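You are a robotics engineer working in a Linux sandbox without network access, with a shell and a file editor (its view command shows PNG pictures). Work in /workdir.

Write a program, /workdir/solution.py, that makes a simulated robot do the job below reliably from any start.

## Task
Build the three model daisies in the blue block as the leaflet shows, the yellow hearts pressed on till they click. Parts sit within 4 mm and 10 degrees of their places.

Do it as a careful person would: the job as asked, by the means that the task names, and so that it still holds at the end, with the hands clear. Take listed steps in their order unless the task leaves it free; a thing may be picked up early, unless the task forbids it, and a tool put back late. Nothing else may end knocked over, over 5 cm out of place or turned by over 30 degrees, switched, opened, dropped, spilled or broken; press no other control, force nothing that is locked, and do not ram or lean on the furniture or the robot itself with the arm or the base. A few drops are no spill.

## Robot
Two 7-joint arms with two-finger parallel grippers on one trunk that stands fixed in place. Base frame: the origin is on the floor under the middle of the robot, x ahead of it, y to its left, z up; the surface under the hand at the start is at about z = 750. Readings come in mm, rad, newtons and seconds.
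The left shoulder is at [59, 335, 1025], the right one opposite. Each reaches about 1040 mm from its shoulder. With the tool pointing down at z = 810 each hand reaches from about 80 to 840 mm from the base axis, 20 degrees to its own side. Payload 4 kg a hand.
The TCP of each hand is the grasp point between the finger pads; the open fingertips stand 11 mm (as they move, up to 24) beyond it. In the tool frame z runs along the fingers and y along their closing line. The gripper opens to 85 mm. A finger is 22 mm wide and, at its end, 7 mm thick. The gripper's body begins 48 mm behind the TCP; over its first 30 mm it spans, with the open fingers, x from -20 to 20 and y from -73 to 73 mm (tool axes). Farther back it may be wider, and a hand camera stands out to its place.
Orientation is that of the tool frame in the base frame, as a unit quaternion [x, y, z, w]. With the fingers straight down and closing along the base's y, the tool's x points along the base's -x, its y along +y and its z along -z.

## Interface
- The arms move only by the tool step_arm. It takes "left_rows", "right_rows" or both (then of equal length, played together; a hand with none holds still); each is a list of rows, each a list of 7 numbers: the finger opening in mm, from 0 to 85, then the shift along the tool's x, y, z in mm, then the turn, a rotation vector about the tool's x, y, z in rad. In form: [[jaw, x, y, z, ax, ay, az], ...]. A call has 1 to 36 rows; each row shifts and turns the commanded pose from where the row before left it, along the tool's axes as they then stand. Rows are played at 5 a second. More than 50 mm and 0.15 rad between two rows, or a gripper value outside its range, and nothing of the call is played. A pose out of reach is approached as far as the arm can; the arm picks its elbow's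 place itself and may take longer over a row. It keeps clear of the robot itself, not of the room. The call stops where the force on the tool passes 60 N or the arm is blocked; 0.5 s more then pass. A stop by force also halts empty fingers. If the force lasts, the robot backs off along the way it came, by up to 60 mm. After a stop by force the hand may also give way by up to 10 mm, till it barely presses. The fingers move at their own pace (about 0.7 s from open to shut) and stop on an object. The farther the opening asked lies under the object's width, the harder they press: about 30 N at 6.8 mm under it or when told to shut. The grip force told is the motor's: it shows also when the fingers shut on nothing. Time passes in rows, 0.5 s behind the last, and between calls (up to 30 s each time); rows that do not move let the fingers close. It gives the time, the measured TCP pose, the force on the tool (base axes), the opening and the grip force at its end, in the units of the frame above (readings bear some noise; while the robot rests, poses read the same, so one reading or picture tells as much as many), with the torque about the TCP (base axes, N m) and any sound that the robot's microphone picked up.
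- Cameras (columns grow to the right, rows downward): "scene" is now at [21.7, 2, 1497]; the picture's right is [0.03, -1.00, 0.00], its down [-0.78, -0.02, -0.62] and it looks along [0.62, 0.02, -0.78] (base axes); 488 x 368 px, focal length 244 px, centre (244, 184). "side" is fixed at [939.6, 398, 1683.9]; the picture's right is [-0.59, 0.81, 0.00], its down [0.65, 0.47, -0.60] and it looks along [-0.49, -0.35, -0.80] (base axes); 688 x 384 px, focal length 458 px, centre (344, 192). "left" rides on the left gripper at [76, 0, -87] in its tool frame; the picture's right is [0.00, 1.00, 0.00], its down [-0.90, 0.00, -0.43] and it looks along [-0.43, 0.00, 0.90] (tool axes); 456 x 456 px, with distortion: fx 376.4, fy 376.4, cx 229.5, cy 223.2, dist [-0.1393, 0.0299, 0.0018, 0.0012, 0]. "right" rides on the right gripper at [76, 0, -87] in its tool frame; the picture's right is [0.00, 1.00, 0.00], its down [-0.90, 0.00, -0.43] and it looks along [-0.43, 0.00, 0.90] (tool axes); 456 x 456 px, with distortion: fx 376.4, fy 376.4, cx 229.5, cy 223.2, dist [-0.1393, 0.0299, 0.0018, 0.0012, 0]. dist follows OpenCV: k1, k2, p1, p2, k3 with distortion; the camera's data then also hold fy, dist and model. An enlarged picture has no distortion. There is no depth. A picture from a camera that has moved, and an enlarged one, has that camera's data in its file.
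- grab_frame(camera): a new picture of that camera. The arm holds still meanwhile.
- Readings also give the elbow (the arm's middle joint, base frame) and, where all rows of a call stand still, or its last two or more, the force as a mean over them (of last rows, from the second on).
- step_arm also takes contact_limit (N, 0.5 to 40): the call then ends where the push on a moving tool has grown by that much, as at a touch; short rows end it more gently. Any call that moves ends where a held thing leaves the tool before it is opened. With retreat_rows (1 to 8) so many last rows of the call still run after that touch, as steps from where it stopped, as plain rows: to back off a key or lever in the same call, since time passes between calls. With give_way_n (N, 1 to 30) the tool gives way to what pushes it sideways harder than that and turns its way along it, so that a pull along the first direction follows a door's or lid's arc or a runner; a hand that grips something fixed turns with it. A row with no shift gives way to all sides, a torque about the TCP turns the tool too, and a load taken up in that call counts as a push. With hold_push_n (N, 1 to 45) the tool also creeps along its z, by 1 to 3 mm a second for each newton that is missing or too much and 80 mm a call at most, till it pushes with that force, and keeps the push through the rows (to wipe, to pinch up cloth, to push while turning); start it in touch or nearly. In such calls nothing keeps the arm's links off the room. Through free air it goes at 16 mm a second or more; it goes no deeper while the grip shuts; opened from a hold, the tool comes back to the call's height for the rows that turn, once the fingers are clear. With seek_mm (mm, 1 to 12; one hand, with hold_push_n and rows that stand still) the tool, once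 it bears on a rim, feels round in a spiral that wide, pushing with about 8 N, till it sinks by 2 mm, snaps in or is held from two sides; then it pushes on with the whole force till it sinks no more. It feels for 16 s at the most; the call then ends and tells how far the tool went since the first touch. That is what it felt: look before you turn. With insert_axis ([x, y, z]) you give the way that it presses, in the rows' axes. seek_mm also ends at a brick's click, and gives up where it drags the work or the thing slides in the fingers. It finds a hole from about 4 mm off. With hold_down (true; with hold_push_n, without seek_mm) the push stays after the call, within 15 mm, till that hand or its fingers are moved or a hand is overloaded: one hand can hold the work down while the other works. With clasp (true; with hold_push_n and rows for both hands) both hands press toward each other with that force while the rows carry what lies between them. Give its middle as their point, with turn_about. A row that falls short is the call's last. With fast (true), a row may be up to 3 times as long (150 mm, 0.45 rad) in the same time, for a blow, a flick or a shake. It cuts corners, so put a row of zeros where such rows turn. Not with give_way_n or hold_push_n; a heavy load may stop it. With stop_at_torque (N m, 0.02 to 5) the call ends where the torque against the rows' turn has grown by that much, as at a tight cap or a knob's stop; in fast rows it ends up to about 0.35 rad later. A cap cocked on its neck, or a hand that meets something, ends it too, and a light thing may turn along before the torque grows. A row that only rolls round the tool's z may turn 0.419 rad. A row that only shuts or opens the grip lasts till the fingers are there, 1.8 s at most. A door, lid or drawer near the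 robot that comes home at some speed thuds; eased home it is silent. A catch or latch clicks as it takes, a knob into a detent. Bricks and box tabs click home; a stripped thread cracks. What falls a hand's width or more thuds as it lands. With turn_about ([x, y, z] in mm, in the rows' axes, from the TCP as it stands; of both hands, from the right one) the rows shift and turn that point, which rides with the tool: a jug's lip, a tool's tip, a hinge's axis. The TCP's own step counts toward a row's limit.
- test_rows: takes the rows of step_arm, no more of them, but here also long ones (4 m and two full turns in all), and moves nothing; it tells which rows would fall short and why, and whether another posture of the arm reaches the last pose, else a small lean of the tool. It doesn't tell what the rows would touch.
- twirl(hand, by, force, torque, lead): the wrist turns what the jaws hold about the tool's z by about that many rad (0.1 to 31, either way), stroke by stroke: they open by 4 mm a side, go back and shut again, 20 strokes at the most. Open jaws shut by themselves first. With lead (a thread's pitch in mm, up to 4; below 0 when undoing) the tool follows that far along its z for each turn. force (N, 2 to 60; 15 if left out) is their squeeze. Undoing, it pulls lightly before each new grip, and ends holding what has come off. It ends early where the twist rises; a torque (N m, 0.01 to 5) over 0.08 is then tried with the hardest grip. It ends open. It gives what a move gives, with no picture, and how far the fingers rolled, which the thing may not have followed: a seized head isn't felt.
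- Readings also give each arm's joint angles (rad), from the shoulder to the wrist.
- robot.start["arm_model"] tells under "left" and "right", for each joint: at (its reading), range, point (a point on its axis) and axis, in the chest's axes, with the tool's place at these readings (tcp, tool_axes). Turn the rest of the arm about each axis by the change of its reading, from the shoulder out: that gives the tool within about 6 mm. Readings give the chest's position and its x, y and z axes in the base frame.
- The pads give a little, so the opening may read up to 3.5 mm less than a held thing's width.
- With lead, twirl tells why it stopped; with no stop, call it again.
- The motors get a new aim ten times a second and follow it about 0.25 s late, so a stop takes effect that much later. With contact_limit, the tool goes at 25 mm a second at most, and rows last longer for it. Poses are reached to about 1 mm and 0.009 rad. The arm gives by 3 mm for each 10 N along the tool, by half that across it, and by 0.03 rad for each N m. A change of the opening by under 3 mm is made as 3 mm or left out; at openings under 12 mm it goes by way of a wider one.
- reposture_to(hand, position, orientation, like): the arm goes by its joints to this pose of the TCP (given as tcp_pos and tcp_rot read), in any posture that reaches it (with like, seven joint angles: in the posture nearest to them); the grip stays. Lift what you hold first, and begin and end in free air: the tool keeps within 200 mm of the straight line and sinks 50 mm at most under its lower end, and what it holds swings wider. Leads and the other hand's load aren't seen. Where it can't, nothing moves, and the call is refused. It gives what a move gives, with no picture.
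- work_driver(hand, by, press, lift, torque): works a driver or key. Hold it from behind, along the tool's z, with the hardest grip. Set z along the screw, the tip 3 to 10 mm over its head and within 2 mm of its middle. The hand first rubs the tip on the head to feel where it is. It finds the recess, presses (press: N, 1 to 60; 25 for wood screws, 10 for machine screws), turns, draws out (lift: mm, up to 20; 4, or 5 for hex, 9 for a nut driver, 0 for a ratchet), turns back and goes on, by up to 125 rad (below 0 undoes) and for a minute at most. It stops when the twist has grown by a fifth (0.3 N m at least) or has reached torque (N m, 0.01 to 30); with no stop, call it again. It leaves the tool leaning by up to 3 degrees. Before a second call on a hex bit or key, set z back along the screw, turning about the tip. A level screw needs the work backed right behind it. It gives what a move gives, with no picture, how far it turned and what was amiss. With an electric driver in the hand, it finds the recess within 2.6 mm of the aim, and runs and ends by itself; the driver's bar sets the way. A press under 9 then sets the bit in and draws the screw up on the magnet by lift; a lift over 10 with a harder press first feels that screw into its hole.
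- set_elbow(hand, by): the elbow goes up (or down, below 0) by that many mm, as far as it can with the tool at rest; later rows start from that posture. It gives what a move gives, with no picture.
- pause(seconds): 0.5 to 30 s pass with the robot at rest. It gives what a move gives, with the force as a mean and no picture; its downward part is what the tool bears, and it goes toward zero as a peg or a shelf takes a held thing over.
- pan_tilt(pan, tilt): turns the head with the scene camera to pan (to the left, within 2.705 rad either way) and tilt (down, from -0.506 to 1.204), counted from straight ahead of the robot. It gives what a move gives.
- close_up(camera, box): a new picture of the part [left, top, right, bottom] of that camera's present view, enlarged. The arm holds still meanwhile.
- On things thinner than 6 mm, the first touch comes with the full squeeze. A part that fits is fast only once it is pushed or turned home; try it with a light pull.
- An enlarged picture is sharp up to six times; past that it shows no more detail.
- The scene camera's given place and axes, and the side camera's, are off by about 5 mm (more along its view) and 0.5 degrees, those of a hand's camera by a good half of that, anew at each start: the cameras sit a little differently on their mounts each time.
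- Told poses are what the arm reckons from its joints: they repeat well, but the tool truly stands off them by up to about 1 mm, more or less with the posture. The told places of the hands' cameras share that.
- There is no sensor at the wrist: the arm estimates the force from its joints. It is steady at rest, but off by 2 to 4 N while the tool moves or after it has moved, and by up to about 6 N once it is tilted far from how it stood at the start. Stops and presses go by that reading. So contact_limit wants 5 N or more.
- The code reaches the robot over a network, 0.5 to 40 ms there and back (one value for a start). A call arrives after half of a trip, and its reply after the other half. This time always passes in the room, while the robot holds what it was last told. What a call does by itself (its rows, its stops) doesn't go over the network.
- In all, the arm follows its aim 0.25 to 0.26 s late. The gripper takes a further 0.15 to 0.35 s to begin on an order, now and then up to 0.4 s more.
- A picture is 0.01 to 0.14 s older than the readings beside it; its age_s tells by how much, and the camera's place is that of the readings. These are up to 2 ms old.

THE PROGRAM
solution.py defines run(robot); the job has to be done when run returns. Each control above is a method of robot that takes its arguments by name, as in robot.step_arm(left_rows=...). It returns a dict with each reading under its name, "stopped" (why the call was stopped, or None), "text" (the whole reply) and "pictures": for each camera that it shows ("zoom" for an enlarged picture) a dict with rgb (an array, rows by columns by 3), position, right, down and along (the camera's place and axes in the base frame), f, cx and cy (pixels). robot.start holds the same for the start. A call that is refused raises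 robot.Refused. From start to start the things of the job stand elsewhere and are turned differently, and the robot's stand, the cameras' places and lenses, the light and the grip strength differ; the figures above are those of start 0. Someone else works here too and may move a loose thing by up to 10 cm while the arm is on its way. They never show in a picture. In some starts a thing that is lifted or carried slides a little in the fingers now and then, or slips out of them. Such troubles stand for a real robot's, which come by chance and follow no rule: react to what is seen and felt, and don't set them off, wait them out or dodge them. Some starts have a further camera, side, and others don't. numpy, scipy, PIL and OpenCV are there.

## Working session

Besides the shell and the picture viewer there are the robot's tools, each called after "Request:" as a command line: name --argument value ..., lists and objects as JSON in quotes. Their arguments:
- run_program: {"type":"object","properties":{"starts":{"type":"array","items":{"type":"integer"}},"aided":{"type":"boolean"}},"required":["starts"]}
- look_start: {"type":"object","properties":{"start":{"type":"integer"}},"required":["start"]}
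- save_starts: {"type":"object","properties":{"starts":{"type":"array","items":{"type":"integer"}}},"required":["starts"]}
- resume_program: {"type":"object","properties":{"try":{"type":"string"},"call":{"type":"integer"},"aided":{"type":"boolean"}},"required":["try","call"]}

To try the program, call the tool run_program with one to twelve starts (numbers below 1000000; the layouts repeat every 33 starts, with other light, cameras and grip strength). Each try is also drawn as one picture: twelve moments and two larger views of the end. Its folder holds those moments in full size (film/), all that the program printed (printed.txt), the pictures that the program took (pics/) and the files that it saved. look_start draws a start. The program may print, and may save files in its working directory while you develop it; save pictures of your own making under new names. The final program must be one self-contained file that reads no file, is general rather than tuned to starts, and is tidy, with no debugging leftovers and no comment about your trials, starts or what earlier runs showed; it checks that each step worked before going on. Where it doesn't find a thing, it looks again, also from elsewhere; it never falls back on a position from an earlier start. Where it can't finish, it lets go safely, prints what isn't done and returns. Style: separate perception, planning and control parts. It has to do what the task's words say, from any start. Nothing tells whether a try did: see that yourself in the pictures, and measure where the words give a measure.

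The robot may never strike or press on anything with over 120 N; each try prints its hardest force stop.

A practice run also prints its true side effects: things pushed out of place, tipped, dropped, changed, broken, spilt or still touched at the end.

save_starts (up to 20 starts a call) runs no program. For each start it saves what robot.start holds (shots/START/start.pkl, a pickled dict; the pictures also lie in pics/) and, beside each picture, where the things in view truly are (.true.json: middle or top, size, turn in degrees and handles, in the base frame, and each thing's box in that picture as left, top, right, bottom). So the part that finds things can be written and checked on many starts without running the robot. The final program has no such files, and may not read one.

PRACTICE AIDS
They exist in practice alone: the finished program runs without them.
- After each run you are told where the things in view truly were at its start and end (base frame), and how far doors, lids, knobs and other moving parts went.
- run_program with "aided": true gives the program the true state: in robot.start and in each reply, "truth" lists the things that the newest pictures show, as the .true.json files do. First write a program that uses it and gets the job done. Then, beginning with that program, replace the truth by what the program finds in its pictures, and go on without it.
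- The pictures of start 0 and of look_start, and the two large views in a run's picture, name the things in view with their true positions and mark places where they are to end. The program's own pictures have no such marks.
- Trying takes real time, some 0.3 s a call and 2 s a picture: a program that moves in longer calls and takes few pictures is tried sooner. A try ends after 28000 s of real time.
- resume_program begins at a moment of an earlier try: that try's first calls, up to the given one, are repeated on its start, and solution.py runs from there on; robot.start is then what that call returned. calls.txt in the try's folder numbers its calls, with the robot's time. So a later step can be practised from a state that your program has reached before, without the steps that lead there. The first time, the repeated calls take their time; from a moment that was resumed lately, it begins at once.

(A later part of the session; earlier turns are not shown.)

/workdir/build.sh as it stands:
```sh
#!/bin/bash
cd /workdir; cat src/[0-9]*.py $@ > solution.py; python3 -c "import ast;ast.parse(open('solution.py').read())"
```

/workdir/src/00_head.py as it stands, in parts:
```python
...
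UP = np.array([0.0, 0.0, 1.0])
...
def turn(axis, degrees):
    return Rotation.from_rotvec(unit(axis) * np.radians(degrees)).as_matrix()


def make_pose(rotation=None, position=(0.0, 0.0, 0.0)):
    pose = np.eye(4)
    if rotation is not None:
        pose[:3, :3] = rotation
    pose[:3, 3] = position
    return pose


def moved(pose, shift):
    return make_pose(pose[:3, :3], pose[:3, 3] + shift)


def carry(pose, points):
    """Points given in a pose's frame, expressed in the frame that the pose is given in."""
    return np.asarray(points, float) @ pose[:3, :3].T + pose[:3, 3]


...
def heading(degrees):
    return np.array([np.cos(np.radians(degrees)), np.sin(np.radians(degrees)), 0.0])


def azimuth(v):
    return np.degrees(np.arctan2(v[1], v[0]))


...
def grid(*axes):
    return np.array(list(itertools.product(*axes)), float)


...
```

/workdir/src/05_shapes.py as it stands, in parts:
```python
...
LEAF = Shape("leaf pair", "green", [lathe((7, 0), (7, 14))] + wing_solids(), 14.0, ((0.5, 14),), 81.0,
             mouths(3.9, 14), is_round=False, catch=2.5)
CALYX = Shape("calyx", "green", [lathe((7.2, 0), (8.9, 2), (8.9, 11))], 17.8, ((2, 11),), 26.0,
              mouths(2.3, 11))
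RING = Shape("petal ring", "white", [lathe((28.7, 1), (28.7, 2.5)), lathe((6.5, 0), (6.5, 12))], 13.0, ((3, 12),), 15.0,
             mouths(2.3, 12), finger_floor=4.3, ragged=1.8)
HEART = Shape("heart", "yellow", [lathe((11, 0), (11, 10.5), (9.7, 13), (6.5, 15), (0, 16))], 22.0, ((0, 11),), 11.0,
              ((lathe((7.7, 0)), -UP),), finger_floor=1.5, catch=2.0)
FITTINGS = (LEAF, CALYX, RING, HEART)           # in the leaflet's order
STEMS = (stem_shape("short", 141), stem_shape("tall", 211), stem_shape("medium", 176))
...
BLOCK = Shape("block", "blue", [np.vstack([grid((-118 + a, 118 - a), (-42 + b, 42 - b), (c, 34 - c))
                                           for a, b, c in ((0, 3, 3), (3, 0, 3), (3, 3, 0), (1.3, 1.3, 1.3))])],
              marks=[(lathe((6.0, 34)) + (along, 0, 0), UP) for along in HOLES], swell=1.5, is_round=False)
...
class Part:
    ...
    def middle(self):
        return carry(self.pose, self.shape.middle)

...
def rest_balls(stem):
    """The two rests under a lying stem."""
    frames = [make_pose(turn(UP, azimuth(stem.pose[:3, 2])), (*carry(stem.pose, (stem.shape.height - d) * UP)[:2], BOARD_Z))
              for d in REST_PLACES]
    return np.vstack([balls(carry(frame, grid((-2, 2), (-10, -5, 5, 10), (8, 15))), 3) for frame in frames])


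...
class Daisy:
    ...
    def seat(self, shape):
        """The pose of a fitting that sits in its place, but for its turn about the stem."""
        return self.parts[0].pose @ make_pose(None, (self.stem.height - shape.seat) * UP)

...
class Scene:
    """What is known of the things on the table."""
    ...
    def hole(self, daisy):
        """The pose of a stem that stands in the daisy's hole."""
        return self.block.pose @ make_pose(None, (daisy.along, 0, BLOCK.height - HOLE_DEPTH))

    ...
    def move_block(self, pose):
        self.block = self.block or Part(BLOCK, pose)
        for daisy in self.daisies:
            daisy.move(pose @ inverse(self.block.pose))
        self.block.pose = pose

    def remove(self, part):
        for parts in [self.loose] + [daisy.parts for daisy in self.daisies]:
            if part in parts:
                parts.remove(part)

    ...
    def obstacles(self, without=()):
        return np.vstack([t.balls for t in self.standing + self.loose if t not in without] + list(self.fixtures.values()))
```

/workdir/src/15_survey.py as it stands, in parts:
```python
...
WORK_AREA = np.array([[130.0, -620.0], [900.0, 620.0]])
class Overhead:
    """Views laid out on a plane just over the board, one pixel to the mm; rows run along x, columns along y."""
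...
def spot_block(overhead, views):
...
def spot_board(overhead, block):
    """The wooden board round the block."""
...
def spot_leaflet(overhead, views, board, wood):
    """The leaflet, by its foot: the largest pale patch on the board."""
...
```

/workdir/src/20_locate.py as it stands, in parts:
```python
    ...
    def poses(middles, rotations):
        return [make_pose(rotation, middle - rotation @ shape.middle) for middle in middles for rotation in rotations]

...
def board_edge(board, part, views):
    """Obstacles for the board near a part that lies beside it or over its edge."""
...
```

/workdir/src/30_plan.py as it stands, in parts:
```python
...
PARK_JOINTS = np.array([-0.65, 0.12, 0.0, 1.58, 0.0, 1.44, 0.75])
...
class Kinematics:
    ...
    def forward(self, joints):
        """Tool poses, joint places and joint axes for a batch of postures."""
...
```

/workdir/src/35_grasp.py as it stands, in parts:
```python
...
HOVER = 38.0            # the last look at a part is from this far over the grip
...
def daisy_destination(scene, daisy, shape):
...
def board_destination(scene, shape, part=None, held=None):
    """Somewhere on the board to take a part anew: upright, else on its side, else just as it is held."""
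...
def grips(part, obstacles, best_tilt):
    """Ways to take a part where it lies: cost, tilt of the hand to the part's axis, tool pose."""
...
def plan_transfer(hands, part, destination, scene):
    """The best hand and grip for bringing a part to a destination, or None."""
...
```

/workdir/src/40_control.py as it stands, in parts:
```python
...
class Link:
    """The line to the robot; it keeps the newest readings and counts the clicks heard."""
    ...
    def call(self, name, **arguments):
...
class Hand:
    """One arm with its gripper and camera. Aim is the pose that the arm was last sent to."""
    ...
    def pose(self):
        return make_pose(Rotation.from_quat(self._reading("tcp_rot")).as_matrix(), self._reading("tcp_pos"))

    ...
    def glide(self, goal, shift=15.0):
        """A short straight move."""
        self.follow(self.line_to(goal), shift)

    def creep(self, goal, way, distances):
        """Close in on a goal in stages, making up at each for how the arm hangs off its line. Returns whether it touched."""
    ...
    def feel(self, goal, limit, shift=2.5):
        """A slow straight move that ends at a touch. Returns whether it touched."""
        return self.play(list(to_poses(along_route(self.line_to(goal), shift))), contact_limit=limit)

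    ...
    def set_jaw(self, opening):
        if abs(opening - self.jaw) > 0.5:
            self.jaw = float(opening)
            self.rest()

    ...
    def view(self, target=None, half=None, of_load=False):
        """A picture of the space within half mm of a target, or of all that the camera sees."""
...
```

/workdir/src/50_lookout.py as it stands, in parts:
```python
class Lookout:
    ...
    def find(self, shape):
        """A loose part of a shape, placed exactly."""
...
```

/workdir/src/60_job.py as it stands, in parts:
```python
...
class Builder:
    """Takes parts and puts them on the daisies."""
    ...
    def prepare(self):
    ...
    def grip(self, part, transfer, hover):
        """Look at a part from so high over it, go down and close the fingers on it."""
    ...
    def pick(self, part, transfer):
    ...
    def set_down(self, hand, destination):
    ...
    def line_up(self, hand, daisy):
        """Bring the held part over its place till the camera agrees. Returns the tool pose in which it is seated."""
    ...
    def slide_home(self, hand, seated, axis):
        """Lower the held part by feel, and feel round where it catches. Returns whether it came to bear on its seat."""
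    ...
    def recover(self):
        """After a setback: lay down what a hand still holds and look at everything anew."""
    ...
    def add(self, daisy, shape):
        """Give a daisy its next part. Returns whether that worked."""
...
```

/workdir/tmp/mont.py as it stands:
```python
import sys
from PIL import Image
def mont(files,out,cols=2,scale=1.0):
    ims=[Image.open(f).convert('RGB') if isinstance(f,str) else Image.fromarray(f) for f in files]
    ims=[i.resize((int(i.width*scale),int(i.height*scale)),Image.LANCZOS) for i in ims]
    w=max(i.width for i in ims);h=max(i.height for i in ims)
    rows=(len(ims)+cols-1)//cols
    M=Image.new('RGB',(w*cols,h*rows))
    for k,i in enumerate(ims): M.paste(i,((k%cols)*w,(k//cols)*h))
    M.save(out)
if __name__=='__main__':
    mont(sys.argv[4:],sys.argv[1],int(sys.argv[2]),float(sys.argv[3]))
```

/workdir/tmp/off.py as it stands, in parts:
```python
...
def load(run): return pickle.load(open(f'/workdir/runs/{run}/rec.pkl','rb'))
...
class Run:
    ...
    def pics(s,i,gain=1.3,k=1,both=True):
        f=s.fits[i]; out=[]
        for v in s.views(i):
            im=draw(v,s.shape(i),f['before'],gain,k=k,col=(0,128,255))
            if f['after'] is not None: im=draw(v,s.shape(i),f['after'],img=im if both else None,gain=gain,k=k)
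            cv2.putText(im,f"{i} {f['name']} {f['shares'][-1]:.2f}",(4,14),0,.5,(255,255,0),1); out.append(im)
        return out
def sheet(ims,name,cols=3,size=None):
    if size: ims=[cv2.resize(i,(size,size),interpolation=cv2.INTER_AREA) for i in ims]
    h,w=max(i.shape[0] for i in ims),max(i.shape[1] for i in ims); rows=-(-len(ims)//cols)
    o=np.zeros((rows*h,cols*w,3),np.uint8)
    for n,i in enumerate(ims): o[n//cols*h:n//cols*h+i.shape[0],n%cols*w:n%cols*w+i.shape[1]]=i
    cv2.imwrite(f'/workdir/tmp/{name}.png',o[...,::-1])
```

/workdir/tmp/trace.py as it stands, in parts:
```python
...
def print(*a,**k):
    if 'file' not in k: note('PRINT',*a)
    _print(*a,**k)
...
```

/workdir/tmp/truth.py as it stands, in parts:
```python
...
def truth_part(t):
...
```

Request:
resume_program --try "014_start16" --call 420 --aided true

```text
start 16: the program ran to its end; ended at 769 s after 21 calls; force stops 0; side effects: dz calyx0 on the floor; dz petals1 is still touched; picture: runs/020_start16/film.png
truly, at the start (base frame, mm): stoneware flower block middle [545.0, -80.0, 779.0], turned -90.0 degrees; short daisy stem middle [354.0, -113.0, 778.0], turned 0.0 degrees; daisy leaf pair middle [314.0, 233.0, 769.0], turned 50.0 degrees; daisy calyx middle [448.0, 265.0, 768.0], turned 164.0 degrees; daisy petal ring middle [362.0, -291.0, 768.0], turned -113.0 degrees; tall daisy stem middle [444.0, -78.0, 778.0], turned 0.0 degrees; daisy leaf pair middle [316.0, 41.0, 769.0], turned -59.0 degrees; daisy calyx middle [360.0, 307.0, 755.0], turned 132.0 degrees; daisy petal ring middle [460.0, -265.0, 768.0], turned -90.0 degrees; medium daisy stem middle [399.0, -96.0, 778.0], turned 0.0 degrees; daisy leaf pair middle [571.0, 258.0,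 769.0], turned 152.0 degrees; daisy calyx middle [514.0, 154.0, 768.0], turned -177.0 degrees; daisy petal ring middle [595.0, -381.0, 768.0], turned 34.0 degrees; daisy heart middle [384.0, -403.0, 770.0], turned -54.0 degrees; daisy heart middle [355.0, -215.0, 770.0], turned 116.0 degrees; daisy heart middle [498.0, -364.0, 770.0], turned 149.0 degrees
truly, at the end (base frame, mm): stoneware flower block middle [545.0, -80.0, 779.0], turned -90.0 degrees; short daisy stem middle [545.0, 0.0, 839.0], turned -62.0 degrees; daisy leaf pair middle [545.0, -79.0, 905.0], turned 90.0 degrees; daisy petal ring middle [362.0, -291.0, 768.0], turned -113.0 degrees; tall daisy stem middle [545.0, -80.0, 874.0], turned 15.0 degrees; daisy leaf pair middle [545.0, 0.0, 835.0], turned 86.0 degrees; daisy calyx middle [550.0, -159.0, 924.0], turned 23.0 degrees; daisy petal ring middle [548.0, 2.0, 915.0], turned 84.0 degrees; medium daisy stem middle [548.0, -159.0, 857.0], turned 15.0 degrees; daisy leaf pair middle [548.0, -159.0, 870.0], turned -90.0 degrees; daisy calyx middle [545.0, 0.0, 889.0], turned -110.0 degrees; daisy petal ring middle [595.0, -381.0, 768.0], turned 34.0 degrees; daisy heart middle [384.0, -403.0, 770.0], turned -54.0 degrees; daisy heart middle [355.0, -215.0, 770.0], turned 116.0 degrees; daisy heart middle [498.0, -364.0, 770.0], turned 149.0 degrees; daisy drawing board middle [565.0, -80.0, 765.0], turned -90.0 degrees
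752.2 [  0.   0. -30.] [542.1, -0.5, 943.7] 10.5 13.4  stem[545   0 839]t0 ring[546   1 919]t1
(-1.5, 0) 754.8 [  0.   0. -14.] [540.6, -0.3, 929.6] 12.9 17.8  stem[544   0 839]t0 ring[544   1 906]t4
(-0.7, 0) 759.5 [  0.   0. -14.] [541.7, 0.1, 928.9] 12.9 18.9  stem[545   0 839]t0 ring[545   1 905]t4
(0, 0) 764.1 [  0.   0. -14.] [542.5, 0.3, 928.0] 12.9 19.0  stem[545   1 839]t1 ring[546   1 905]t4
(0.8, 0) 768.6 [  0.   0. -14.] [544.0, 0.9, 938.9] 12.9 19.1 ose now lies on the row's stem[545   0 839]t0 ring[548   2 915]t4
```

```bash
cd /workdir
cat > tmp/t3.py <<'E'
exec(open('/workdir/tmp/off.py').read())
for run in sorted(glob.glob('/workdir/runs/01[234]_*')):
    try: R=Run(run.split('/')[-1])
    except Exception as e: continue
    out=[]
    for i,f in enumerate(R.fits):
        if f['name']=='locate_load' and f['shape'] in('petal ring',):
            r=R.rec[f['views'][0]]; T=[t for t in r['truth'] or [] if 'ring' in t['name']]
            t=min(T,key=lambda t:np.linalg.norm(t['centre']-f['after'][:3,3]))
            out.append(f"{i}:{r['width']}@{(t['yaw']-azimuth(r['tool'][:3,1]))%360:.0f}")
    print(run[-11:],*out)
E
python3 tmp/t3.py; grep -c . runs/014_start4/calls.txt; ls runs/014_start4/pics | head -3
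```

```text
/012_start0
012_start16 326:10.5@97 327:10.5@98 330:10.5@185 331:10.5@185 334:10.1@147 335:10.1@147 338:10.5@134 339:10.5@134 342:10.5@94 343:10.5@93 346:10.5@81 347:10.5@81 350:10.1@77 351:10.1@77 354:9.8@68 355:9.8@67 358:9.8@21 359:9.8@21
/013_start0 97:9.9@45 98:9.9@45 103:9.3@247 104:9.3@246 109:9.9@224 110:9.9@223 112:12.8@222
013_start16 171:10.1@19 172:10.1@19 177:9.8@112 178:9.8@111
/014_start0 72:9.3@201 73:9.3@202 78:9.9@267 79:9.9@267 84:9.9@226 85:9.9@225
014_start14 63:10.0@246 64:10.0@246 69:10.4@270 70:10.4@269 76:9.5@249 77:9.5@249
014_start16 57:10.5@358 58:10.5@358 59:10.5@354 62:10.5@177 63:10.5@177 65:12.1@133 66:12.1@132 69:10.5@315 70:10.5@316 72:10.5@316 75:10.5@278 76:10.1@288 78:10.1@289 81:9.8@112 82:9.8@113 84:9.8@113 87:10.5@261 88:10.1@252 90:10.1@252 95:9.8@293 96:9.8@294 98:9.8@294 101:10.5@84 102:10.5@83 104:10.5@83 107:10.5@99 108:10.5@99
/014_start4 77:9.1@294 78:9.1@294 84:9.1@21 85:9.1@21 87:11.9@22
/014_start6 89:9.2@247 90:9.2@246 95:10.1@217 96:9.5@206
/014_start9 86:9.9@146 87:9.9@146 92:9.5@248 93:9.5@248
641
000_left.json
000_left.png
000_right.json
```

```bash
cd /workdir
cat > tmp/dev3.py <<'E'

np.set_printoptions(precision=1,suppress=True,linewidth=200)
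def run(robot):
    b=Builder(robot); b.prepare(); sc=b.scene; d=sc.daisies[0]
    b.add(d,d.stem); b.add(d,LEAF); b.add(d,CALYX)
    part=b.lookout.find(RING)
    tr=plan_transfer(b.crew.hands,part,daisy_destination(sc,d,RING),sc); hand=tr.hand
    W=lambda: f"{hand.width}/{b.link.readings[hand.side+'_gripper_force']:.0f}"
    b.grip(part,tr,HOVER); sc.remove(part); g=hand.aim; print('gripped',W())
    hand.feel(moved(g,-6*UP),8); print('pressed on board',W())
    hand.glide(moved(g,45*UP)); print('lifted',W())
    hand.feel(moved(g,-6*UP),8); print('touched board',W())
    hand.glide(moved(g,45*UP)); print('lifted',W())
    seated=b.line_up(hand,d); hand.glide(moved(seated,27*UP)); hand.creep(seated,UP,(24,21,18.5))
    for h in np.arange(17,7,-1.0):
        t=hand.feel(moved(seated,h*UP),8); print('%.1f'%(hand.pose-seated)[2,3],W(),t,end='; ')
    hand.feel(moved(seated,-10*UP),8); print('seated',W())
    hand.set_jaw(28); hand.glide(seated); hand.set_jaw(6); print('regripped',W())
    hand.glide(moved(seated,27*UP)); print('lifted',W()); b.link.call('pause',seconds=20); print('later',W())
    hand.glide(moved(seated,27*UP-60*heading(azimuth(seated[:3,0])))); print('aside',W())
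E
./build.sh tmp/dev3.py
```

```text
(no output)
```

Request:
run_program --starts '[0]' --aided true

```text
start 0: the program ran to its end; ended at 297 s after 153 calls; force stops 0; side effects: dz petals1 is still touched; picture: runs/021_start0/film.png
truly, at the start (base frame, mm): stoneware flower block middle [595.0, 20.0, 779.0], turned -90.0 degrees; short daisy stem middle [404.0, -13.0, 778.0], turned 0.0 degrees; daisy leaf pair middle [357.0, 306.0, 769.0], turned 123.0 degrees; daisy calyx middle [580.0, 167.0, 768.0], turned 132.0 degrees; daisy petal ring middle [394.0, -139.0, 768.0], turned 37.0 degrees; tall daisy stem middle [494.0, 22.0, 778.0], turned 0.0 degrees; daisy leaf pair middle [579.0, 361.0, 769.0], turned 94.0 degrees; daisy calyx middle [433.0, 204.0, 768.0], turned -144.0 degrees; daisy petal ring middle [517.0, -178.0, 768.0], turned -140.0 degrees; medium daisy stem middle [449.0, 4.0, 778.0], turned 0.0 degrees; daisy leaf pair middle [450.0, 389.0, 762.0], turned -33.0 degrees; daisy calyx middle [386.0, 216.0, 768.0], turned 109.0 degrees; daisy petal ring middle [695.0, -351.0, 763.0], turned 79.0 degrees; daisy heart middle [391.0, -222.0, 770.0], turned 10.0 degrees; daisy heart middle [415.0, -310.0, 770.0], turned -95.0 degrees; daisy heart middle [526.0, -301.0, 770.0], turned -57.0 degrees
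truly, at the end (base frame, mm): stoneware flower block middle [595.0, 20.0, 779.0], turned -90.0 degrees; short daisy stem middle [595.0, 100.0, 839.0], turned 45.0 degrees; daisy leaf pair middle [357.0, 306.0, 769.0], turned 123.0 degrees; daisy calyx middle [595.0, 100.0, 889.0], turned -145.0 degrees; daisy petal ring middle [394.0, -139.0, 768.0], turned 37.0 degrees; tall daisy stem middle [494.0, 22.0, 778.0], turned 0.0 degrees; daisy leaf pair middle [595.0, 100.0, 835.0], turned -89.0 degrees; daisy calyx middle [433.0, 204.0, 768.0], turned -144.0 degrees; daisy petal ring middle [535.0, 101.0, 928.0], turned 112.0 degrees; medium daisy stem middle [449.0, 4.0, 778.0], turned 0.0 degrees; daisy leaf pair middle [450.0, 389.0, 762.0], turned -32.0 degrees; daisy calyx middle [386.0, 216.0, 768.0], turned 109.0 degrees; daisy petal ring middle [695.0, -351.0, 763.0], turned 79.0 degrees; daisy heart middle [391.0, -222.0, 770.0], turned 10.0 degrees; daisy heart middle [415.0, -310.0, 770.0], turned -95.0 degrees; daisy heart middle [526.0, -301.0, 770.0], turned -57.0 degrees
gripped 9.3/14
pressed on board 9.3/15
lifted 9.3/15
touched board 9.3/14
lifted 9.3/14
17.3 9.3/14 False; 16.2 9.3/14 False; 14.7 9.3/14 False; 13.8 9.3/15 False; 13.8 9.3/15 False; 12.7 9.3/14 False; 11.2 10.7/16 False; 9.9 11.9/19 False; 9.1 11.9/19 False; 8.9 11.9/19 False; seated 11.9/19
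regripped 11.9/21
lifted 11.9/21
later 11.9/21
aside 11.9/21
```

```bash
cd /workdir
cat > tmp/dev3.py <<'E'

np.set_printoptions(precision=1,suppress=True,linewidth=200)
J=[11.0]
_take=Hand.take
def take(self,shape,lp):
    if shape is not RING: return _take(self,shape,lp)
    self.load,self.load_pose=shape,lp
    try: self.set_jaw(J[0])
    except Setback: print('flicker',end=' ')
Hand.take=take
Hand.is_holding=property(lambda s: s.load is RING or s.load is not None and s.jaw+1.5<s.width<s.load.width+2.5)
_ll=locate_load
locate_load=lambda sh,tool,lp,v:(lp,1.0) if sh is RING else _ll(sh,tool,lp,v)
_call=Link.call
def call(self,name,**a):
    r=_call(self,name,**a)
    if r.get('truth'): self.T=r['truth']['things'] if isinstance(r['truth'],dict) else r['truth']
    return r
Link.call=call
def run(robot):
    b=Builder(robot); b.prepare(); sc=b.scene; d=sc.daisies[0]
    b.add(d,d.stem); b.add(d,LEAF); b.add(d,CALYX)
    for n in range(10):
      J[0]=(11.0,11.4)[n%2]
      try:
        part=b.lookout.find(RING)
        tr=plan_transfer(b.crew.hands,part,daisy_destination(sc,d,RING),sc); hand=tr.hand
        def W():
            hand.view(); p=hand.pose@hand.load_pose; c=carry(p,6*UP); t=min((t for t in b.link.T if 'ring' in t['name']),key=lambda t:np.linalg.norm(t['centre']-c))
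            return f"{hand.width}/{b.link.readings[hand.side+'_gripper_force']:.0f} e{np.linalg.norm(t['centre']-c):.0f}t{t['tilt']}"
        print(J[0],end=' '); b.pick(part,tr); print(W(),end=' | ')
        seated=b.line_up(hand,d); print(W(),end=' | ')
        ok=b.slide_home(hand,seated,UP); print(ok,'%.1f'%(hand.pose-seated)[2,3],W())
        hand.glide(moved(seated,27*UP))
        dest=board_destination(sc,RING); dest.poses=dest.poses@make_pose(turn(UP,n*7))
        b.set_down(hand,dest)
      except Setback as e:
        print('SETBACK',str(e)[:70]); b.recover()
E
./build.sh tmp/dev3.py
```

```text
(no output)
```

Request:
run_program --starts '[0,9,14]' --aided true

```text
start 0: the program crashed; ended at 550 s after 330 calls; force stops 0; side effects: dz petals0 is still touched; picture: runs/022_start0/film.png
truly, at the start (base frame, mm): stoneware flower block middle [595.0, 20.0, 779.0], turned -90.0 degrees; short daisy stem middle [404.0, -13.0, 778.0], turned 0.0 degrees; daisy leaf pair middle [357.0, 306.0, 769.0], turned 123.0 degrees; daisy calyx middle [580.0, 167.0, 768.0], turned 132.0 degrees; daisy petal ring middle [394.0, -139.0, 768.0], turned 37.0 degrees; tall daisy stem middle [494.0, 22.0, 778.0], turned 0.0 degrees; daisy leaf pair middle [579.0, 361.0, 769.0], turned 94.0 degrees; daisy calyx middle [433.0, 204.0, 768.0], turned -144.0 degrees; daisy petal ring middle [517.0, -178.0, 768.0], turned -140.0 degrees; medium daisy stem middle [449.0, 4.0, 778.0], turned 0.0 degrees; daisy leaf pair middle [450.0, 389.0, 762.0], turned -33.0 degrees; daisy calyx middle [386.0, 216.0, 768.0], turned 109.0 degrees; daisy petal ring middle [695.0, -351.0, 763.0], turned 79.0 degrees; daisy heart middle [391.0, -222.0, 770.0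], turned 10.0 degrees; daisy heart middle [415.0, -310.0, 770.0], turned -95.0 degrees; daisy heart middle [526.0, -301.0, 770.0], turned -57.0 degrees
truly, at the end (base frame, mm): stoneware flower block middle [595.0, 20.0, 779.0], turned -90.0 degrees; short daisy stem middle [595.0, 100.0, 839.0], turned 45.0 degrees; daisy leaf pair middle [357.0, 306.0, 769.0], turned 123.0 degrees; daisy calyx middle [595.0, 100.0, 889.0], turned -103.0 degrees; daisy petal ring middle [440.0, -135.0, 768.0], turned 35.0 degrees; tall daisy stem middle [494.0, 22.0, 778.0], turned 0.0 degrees; daisy leaf pair middle [594.0, 100.0, 835.0], turned -90.0 degrees; daisy calyx middle [433.0, 204.0, 768.0], turned -144.0 degrees; daisy petal ring middle [595.0, 100.0, 900.0], turned -22.0 degrees; medium daisy stem middle [449.0, 4.0, 778.0], turned 0.0 degrees; daisy leaf pair middle [450.0, 389.0, 762.0], turned -32.0 degrees; daisy calyx middle [386.0, 216.0, 768.0], turned 109.0 degrees; daisy petal ring middle [695.0, -351.0, 763.0], turned 79.0 degrees; daisy heart middle [391.0, -222.0, 770.0], turned 10.0 degrees; daisy heart middle [415.0, -310.0, 770.0], turned -95.0 degrees; daisy heart middle [526.0, -301.0, 770.0], turned -57.0 degrees
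11.0 11.6/2 e1t0 | 11.6/2 e1t0 | False -2.3 12.8/4 e2t1
11.4 11.6/2 e1t0 | 11.6/2 e1t1 | True -1.4 11.9/3 e1t1
11.0 11.6/2 e1t0 | 11.6/2 e0t1 | True -2.0 12.8/5 e2t0
11.4 flicker 11.9/2 e1t0 | 11.9/2 e1t1 | True -2.3 12.5/3 e2t1
11.0 flicker 11.6/1 e1t0 | 11.6/1 e1t1 | True -2.1 11.3/4 e2t1
SETBACK the right hand stopped in row 5 (right hand): the held thing left the 
11.4 12.5/1 e1t0 | SETBACK the tip of the short stem isn't where it was
11.0 11.9/2 e1t0 | SETBACK the tip of the short stem isn't where it was
Traceback (most recent call last):
  File "solution.py", line 2038, in run
    seated=b.line_up(hand,d); print(W(),end=' | ')
  File "solution.py", line 1823, in line_up
    seated = self.lookout.check_place(hand, daisy) @ place @ inverse(hand.load_pose)
             ~~~~~~~~~~~~~~~~~~~~~~~~^^^^^^^^^^^^^
  File "solution.py", line 1701, in check_place
    raise Setback(f"the tip of the {daisy.stem.name} isn't where it was")
<run_path>.Setback: the tip of the short stem isn't where it was

During handling of the above exception, another exception occurred:

Traceback (most recent call last):
  File "solution.py", line 2044, in run
    print('SETBACK',str(e)[:70]); b.recover()
                                  ~~~~~~~~~^^
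  File "solution.py", line 1952, in recover
    self.set_down(hand, board_destination(self.scene, hand.load, held=hand.pose @ hand.load_pose))
    ~~~~~~~~~~~~~^^^^^^^^^^^^^^^^^^^^^^^^^^^^^^^^^^^^^^^^^^^^^^^^^^^^^^^^^^^^^^^^^^^^^^^^^^^^^^^^^
  File "solution.py", line 1808, in set_down
    hand.feel(moved(placement, -sink * UP), TOUCH)
    ~~~~~~~~~^^^^^^^^^^^^^^^^^^^^^^^^^^^^^^^^^^^^^
  File "solution.py", line 1420, in feel
    return self.play(list(to_poses(along_route(self.line_to(goal), shift))), contact_limit=limit)
           ~~~~~~~~~^^^^^^^^^^^^^^^^^^^^^^^^^^^^^^^^^^^^^^^^^^^^^^^^^^^^^^^^^^^^^^^^^^^^^^^^^^^^^
  File "solution.py", line 1381, in play
    raise Setback(f"the {self.side} hand {stopped}")
<run_path>.Setback: the right hand stopped in row 10 (right hand): the held thing left the tool; the commanded pose is now the measured one

start 9: the program ran to its end; ended at 836 s after 490 calls; force stops 0; side effects: none; picture: runs/022_start9/film.png
truly, at the start (base frame, mm): stoneware flower block middle [495.0, -80.0, 779.0], turned -90.0 degrees; short daisy stem middle [304.0, -114.0, 778.0], turned 0.0 degrees; daisy leaf pair middle [439.0, 158.0, 769.0], turned -29.0 degrees; daisy calyx middle [580.0, 164.0, 768.0], turned 158.0 degrees; daisy petal ring middle [290.0, -257.0, 768.0], turned 35.0 degrees; tall daisy stem middle [394.0, -78.0, 778.0], turned 0.0 degrees; daisy leaf pair middle [443.0, 258.0, 769.0], turned -75.0 degrees; daisy calyx middle [238.0, 51.0, 758.0], turned -108.0 degrees; daisy petal ring middle [388.0, -235.0, 768.0], turned -170.0 degrees; medium daisy stem middle [349.0, -96.0, 778.0], turned 0.0 degrees; daisy leaf pair middle [502.0, 166.0, 769.0], turned 90.0 degrees; daisy calyx middle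 [375.0, 67.0, 768.0], turned -117.0 degrees; daisy petal ring middle [499.0, -408.0, 768.0], turned 163.0 degrees; daisy heart middle [420.0, -305.0, 770.0], turned -29.0 degrees; daisy heart middle [435.0, -372.0, 770.0], turned -88.0 degrees; daisy heart middle [468.0, -321.0, 770.0], turned 84.0 degrees
truly, at the end (base frame, mm): stoneware flower block middle [495.0, -80.0, 779.0], turned -90.0 degrees; short daisy stem middle [495.0, 0.0, 839.0], turned 31.0 degrees; daisy leaf pair middle [494.0, 0.0, 835.0], turned 92.0 degrees; daisy calyx middle [580.0, 164.0, 768.0], turned 158.0 degrees; daisy petal ring middle [290.0, -257.0, 768.0], turned 35.0 degrees; tall daisy stem middle [394.0, -78.0, 778.0], turned 0.0 degrees; daisy leaf pair middle [443.0, 258.0, 769.0], turned -75.0 degrees; daisy calyx middle [238.0, 51.0, 758.0], turned -108.0 degrees; daisy petal ring middle [425.0, 121.0, 768.0], turned -100.0 degrees; medium daisy stem middle [349.0, -96.0, 778.0], turned 0.0 degrees; daisy leaf pair middle [502.0, 166.0, 769.0], turned 90.0 degrees; daisy calyx middle [494.0, 0.0, 889.0], turned 76.0 degrees; daisy petal ring middle [499.0, -408.0, 768.0], turned 163.0 degrees; daisy heart middle [420.0, -305.0, 770.0], turned -29.0 degrees; daisy heart middle [435.0, -372.0, 770.0], turned -88.0 degrees; daisy heart middle [468.0, -321.0, 770.0], turned 84.0 degrees
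11.0 11.9/2 e1t0 | 11.9/2 e1t1 | SETBACK the left hand stopped in row 13 (left hand): the held thing left the t
11.4 11.9/2 e1t0 | 11.9/2 e1t1 | True -2.4 12.9/5 e2t1
11.0 11.6/3 e1t0 | 11.6/2 e1t1 | True -1.3 11.9/3 e1t0
11.4 flicker 12.2/1 e1t0 | 12.2/1 e1t0 | True -2.2 12.9/6 e2t0
11.0 11.6/3 e1t0 | 11.6/2 e1t0 | True -2.1 12.9/4 e2t1
11.4 11.9/1 e1t0 | 11.9/2 e1t1 | True -2.2 11.9/1 e2t1
11.0 11.6/2 e1t0 | 11.6/2 e1t0 | SETBACK the left hand stopped in row 13 (left hand): the held thing left the t
11.4 11.9/2 e1t0 | 11.9/3 e1t2 | True -1.4 12.9/4 e1t1
11.0 11.2/2 e1t0 | 11.2/2 e0t1 | True -1.0 11.6/2 e1t0
11.4 11.9/2 e1t0 | 11.9/1 e1t1 | SETBACK the right hand stopped in row 14 (right hand): the held thing left the

start 14: the program ran to its end; ended at 775 s after 456 calls; force stops 0; side effects: none; picture: runs/022_start14/film.png
truly, at the start (base frame, mm): stoneware flower block middle [645.0, 20.0, 779.0], turned -90.0 degrees; short daisy stem middle [454.0, -13.0, 778.0], turned 0.0 degrees; daisy leaf pair middle [439.0, 359.0, 769.0], turned -131.0 degrees; daisy calyx middle [718.0, 255.0, 768.0], turned 102.0 degrees; daisy petal ring middle [524.0, -154.0, 768.0], turned -175.0 degrees; tall daisy stem middle [544.0, 22.0, 778.0], turned 0.0 degrees; daisy leaf pair middle [584.0, 291.0, 769.0], turned 173.0 degrees; daisy calyx middle [458.0, 236.0, 768.0], turned 4.0 degrees; daisy petal ring middle [618.0, -314.0, 768.0], turned 123.0 degrees; medium daisy stem middle [499.0, 4.0, 778.0], turned 0.0 degrees; daisy leaf pair middle [420.0, 128.0, 769.0], turned -48.0 degrees; daisy calyx middle [501.0, 211.0, 768.0], turned 168.0 degrees; daisy petal ring middle [666.0, -157.0, 768.0], turned -114.0 degrees; daisy heart middle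 [460.0, -279.0, 770.0], turned -163.0 degrees; daisy heart middle [540.0, -321.0, 770.0], turned 113.0 degrees; daisy heart middle [406.0, -138.0, 770.0], turned 60.0 degrees
truly, at the end (base frame, mm): stoneware flower block middle [645.0, 20.0, 779.0], turned -90.0 degrees; short daisy stem middle [645.0, 100.0, 839.0], turned 35.0 degrees; daisy leaf pair middle [439.0, 359.0, 769.0], turned -131.0 degrees; daisy calyx middle [718.0, 255.0, 768.0], turned 102.0 degrees; daisy petal ring middle [501.0, -136.0, 768.0], turned 141.0 degrees; tall daisy stem middle [544.0, 21.0, 778.0], turned 0.0 degrees; daisy leaf pair middle [584.0, 291.0, 769.0], turned 173.0 degrees; daisy calyx middle [458.0, 236.0, 768.0], turned 4.0 degrees; daisy petal ring middle [618.0, -314.0, 768.0], turned 123.0 degrees; medium daisy stem middle [499.0, 4.0, 778.0], turned 0.0 degrees; daisy leaf pair middle [645.0, 100.0, 835.0], turned -90.0 degrees; daisy calyx middle [645.0, 100.0, 889.0], turned 66.0 degrees; daisy petal ring middle [522.0, 214.0, 768.0], turned -1.0 degrees; daisy heart middle [460.0, -279.0, 770.0], turned -163.0 degrees; daisy heart middle [540.0, -321.0, 770.0], turned 113.0 degrees; daisy heart middle [406.0, -138.0, 770.0], turned 60.0 degrees
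11.0 12.1/2 e1t0 | 12.1/2 e1t1 | True -1.6 12.1/2 e1t0
11.4 flicker 12.1/2 e2t0 | 12.1/2 e2t1 | False -3.8 12.8/3 e2t1
11.0 11.6/2 e0t0 | 11.6/1 e1t1 | False -2.7 12.1/2 e2t1
11.4 flicker 12.1/2 e1t0 | 12.1/2 e1t0 | False -3.0 12.8/3 e3t1
11.0 11.6/1 e1t0 | 11.6/2 e1t1 | True -1.6 11.6/2 e1t0
11.4 12.1/1 e1t0 | 12.1/1 e2t1 | False -3.3 12.1/2 e2t1
11.0 12.1/2 e1t0 | 12.1/2 e1t1 | False -3.0 12.4/3 e2t1
11.4 flicker 11.6/0 e45t0 | 11.6/0 e195t0 | False -5.3 11.6/0 e178t0
11.0 12.1/2 e1t0 | 12.1/2 e1t1 | True -2.9 12.4/3 e2t1
11.4 flicker 12.1/2 e0t0 | 12.1/2 e1t1 | False -3.6 12.8/3 e2t1
```

```bash
cd /workdir
cat > tmp/t3.py <<'E'
exec(open('/workdir/tmp/off.py').read())
ims=[]
for run,ii in (('014_start14',(70,64)),('014_start4',(78,87)),('014_start0',(73,84)),('014_start6',(90,)),('014_start9',(93,))):
    R=Run(run)
    for i in ii: ims+=R.pics(i,gain=1.0)
sheet(ims,'show',4,340)
E
python3 tmp/t3.py
```

```text
(no output)
```

View /workdir/tmp/show.png

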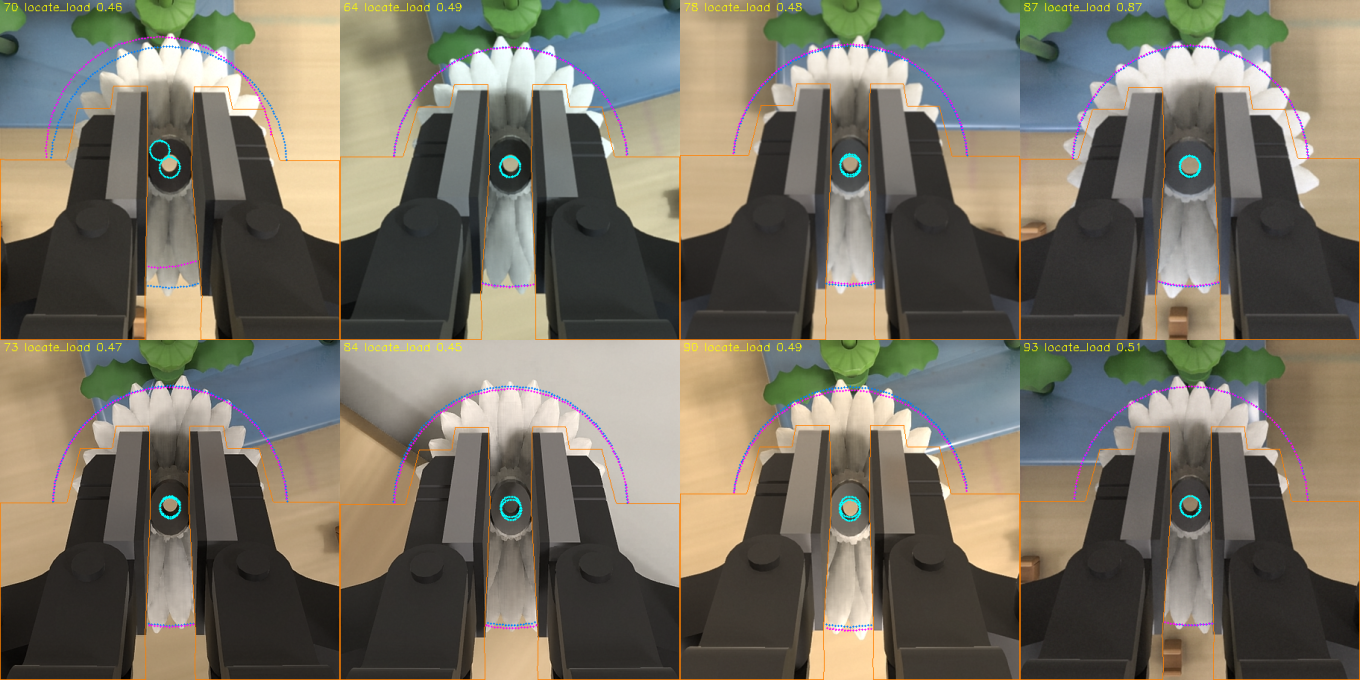

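```bash
cd /workdir; cat >> tmp/off.py <<'E'
class FakeLink:
    def __init__(s,start=0): s.readings=dict(pickle.load(open(f'/workdir/shots/{start}/start.pkl','rb')))
def run_scene(R,clock):
    """Scene from a run's head views and located parts, as at a clock."""
    sc=Scene(); views=[R.view(i) for i,r in enumerate(R.rec) if r.get('head') and r['clock']<40]
    ov=Overhead(views,WORK_AREA); seen=spot_block(ov,views)
    blk=[f for f in R.fits if f['name']=='locate_block'][0]['after']; sc.move_block(blk)
    for v in views: v.camera=moved(v.camera,sc.block.middle-seen.middle)
    ov=Overhead(views,WORK_AREA); sc.board,wood=spot_board(ov,sc.block); sc.leaflet=spot_leaflet(ov,views,sc.board,wood)
    T=max((r for r in R.rec if r.get('head') and r['clock']<=clock+15),key=lambda r:(round(r['clock']/20),len(r['truth'])))['truth']
    for t in sorted(T,key=lambda t:'stem' not in t['name']):
        p=truth_part(t)
        if p is None or p.shape is BLOCK: continue
        if p.middle[2]<800:
            sc.loose.append(p)
            if p.shape in STEMS: sc.fixtures[p.shape.name]=rest_balls(p)
    return sc
def build_to(sc,n,stems=True):
    """Give each daisy its first n parts (list or int)."""
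    for d,k in zip(sc.daisies,[n]*3 if isinstance(n,int) else n):
        d.parts=[Part(d.stem,sc.hole(d))][:k]
        for s in FITTINGS[:max(0,k-1)]: d.parts.append(Part(s,d.seat(s)))
        if k: sc.loose=[p for p in sc.loose if p.shape is not d.stem]
def parked(start=0):
    L=FakeLink(start); hands=[Hand(L,s) for s in ('left','right')]
    for h in hands:
        p=h.kinematics.forward(PARK_JOINTS[None])[0][0]; h.aim=p
        L.readings.update({f'{h.side}_joint angles':PARK_JOINTS,f'{h.side}_tcp_pos':p[:3,3],f'{h.side}_tcp_rot':Rotation.from_matrix(p[:3,:3]).as_quat()})
    return hands
E
cat > tmp/t1.py <<'E'
exec(open('/workdir/tmp/off.py').read())
for name,clock,shape,n,di in (('014_start4',700,CALYX,3,1),('014_start6',320,LEAF,1,2),('014_start9',550,CALYX,2,1),('014_start6',1100,HEART,4,1)):
    R=Run(name); sc=run_scene(R,clock); build_to(sc,n); d=sc.daisies[di]; hands=parked(int(name.split('start')[1]))
    if shape is CALYX: d.parts=d.parts[:2]
    print(name,'board',sc.board.pose[:3,3],azimuth(sc.board.pose[:3,0]),sc.board.shape.bounds[1],'leaflet',sc.leaflet.pose[:3,3])
    F=[f for f in R.fits if f['name']=='locate_part' and f['shape']==shape.name and f['after'] is not None]
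    f=min(F,key=lambda f:abs(f['clock']-clock)); part=Part(shape,f['after']); print(' ',f['clock'],part.middle,part.tilt,part.pose[:3,2],part.pose[:3,0])
    sc.loose=[p for p in sc.loose if np.linalg.norm(p.middle-part.middle)>12]+[part]
    sc.fixtures['board']=e=board_edge(sc.board,part,[R.view(i) for i in f['views']])
    if len(e): print('  edge',(np.linalg.norm(e[:,:2]-part.middle[:2],axis=1)-2).min())
    G=grips(part,sc.obstacles(without=[part]),33); print('  grips',sorted({int(t) for c,t,p in G}),len(G))
    tr=plan_transfer(hands,part,daisy_destination(sc,d,shape),sc); print('  direct',tr and (tr.hand.side,tr.cost))
    pickle.dump(part.pose,open(f'tmp/case_{name}_{clock}.pkl','wb'))
print([t for r in R.rec for t in r['truth'] if 'board' in t['name']][:1])
E
python3 tmp/t1.py
```

```text
014_start4 board [556.71 -68.36 750.  ] 90.09316378831863 [359.6  261.84  12.  ] leaflet [626.33 -77.08 762.  ]
  691.4 [419.99 281.35 755.5 ] 0.0 [0. 0. 1.] [-0.99 -0.16  0.  ]
  edge -0.6575427241275353
  grips [] 0
  direct None
014_start6 board [508.4   69.12 750.  ] 90.48349717259408 [353.19 264.32  12.  ] leaflet [577.56  70.61 762.  ]
  319.8 [282.12 277.66 769.  ] 1.5980776471987104e-16 [-0. -0.  1.] [1.   0.09 0.  ]
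  grips [-45, -32, -20, -8, 4, 14, 24, 33, 42, 52] 15
  direct None
014_start9 board [509.14 -79.26 750.  ] 89.74871063232422 [346.32 258.83  12.  ] leaflet [577.46 -84.1  762.  ]
  555.0 [239.67  52.4  758.9 ] 89.99999999999999 [-0.95  0.31  0.  ] [-0.  0. -1.]
  edge 17.124240750622185
  grips [-135, -122, -55, -45, -32, 42, 52, 110, 122, 135] 10
  direct None
014_start6 board [508.4   69.12 750.  ] 90.48349717259408 [353.19 264.32  12.  ] leaflet [577.56  70.61 762.  ]
  1022.2 [ 288.46 -173.48  770.  ] 0.0 [0. 0. 1.] [-0.89  0.45  0.  ]
  grips [-45, -32, -20, -8, 4, 14, 24, 33, 42, 52] 113
  direct ('left', np.float64(2.1393416802165164))
[]
```

```bash
cd /workdir; grep -l board shots/*/pics/*.true.json | wc -l; python3 - <<'E'
import json,glob
seen=set()
for f in sorted(glob.glob('/workdir/shots/*/pics/*.true.json')):
    T=json.load(open(f)); T=T['things'] if isinstance(T,dict) else T
    for t in T:
        if t['name'] not in seen and 'daisy' not in t['name'] or 'board' in t['name'] and 'b' not in seen:
            print(f,t); seen.add(t['name'])
            if 'board' in t['name']: seen.add('b')
E
cat > tmp/t4.py <<'E'
exec(open('/workdir/tmp/off.py').read())
ims=[]
for name in ('014_start4','014_start6','014_start9','014_start0','014_start14','014_start16'):
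    R=Run(name); sc=run_scene(R,30)
    print(name,sc.board.pose[:2,3]-sc.block.pose[:2,3],sc.board.shape.bounds[1],sc.leaflet.pose[:2,3]-sc.block.pose[:2,3],[ (t['name'],t['centre'],t['size']) for r in R.rec for t in r['truth'] if 'board' in t['name']][:1])
    if len(ims)<2:
        views=[R.view(i) for i,r in enumerate(R.rec) if r.get('head') and r['clock']<40]
        ov=Overhead(views,WORK_AREA); im=np.uint8(np.clip(np.exp(np.stack([ov.red,ov.green,ov.blue],2))-7,0,255)).copy()
        c=carry(sc.board.pose,grid((-1,1),(-1,1),[1])*sc.board.shape.bounds[1])[[0,1,3,2]]-ov.corner
        cv2.polylines(im,[np.int32(c[:,1::-1])],True,(255,0,255),1); ims.append(cv2.resize(im[::-1,::-1],None,fx=.6,fy=.6,interpolation=cv2.INTER_AREA))
sheet(ims,'show',2)
E
python3 tmp/t4.py
```

```text
0
/workdir/shots/0/pics/000_left.true.json {'name': 'stoneware flower block', 'centre': [595.0, 20.0, 779.0], 'size': [236.0, 84.0, 34.0], 'yaw': -90.0, 'tilt': 0, 'foot_top_z': [762.0, 796.0], 'box': [-16, 209, 125, 293]}
014_start4 [13.55  8.59] [359.6  261.84  12.  ] [83.17 -0.14] []
014_start6 [14.58 -0.79] [353.19 264.32  12.  ] [83.75  0.7 ] []
014_start9 [14.22  0.69] [346.32 258.83  12.  ] [82.54 -4.15] []
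014_start0 [13.08 -0.01] [355.  265.5  12. ] [86.92  0.32] []
014_start14 [2.73 2.31] [347.5 252.   12. ] [84.05  3.36] []
014_start16 [15.13  4.73] [349.5 261.5  12. ] [83.94 -2.67] []
```

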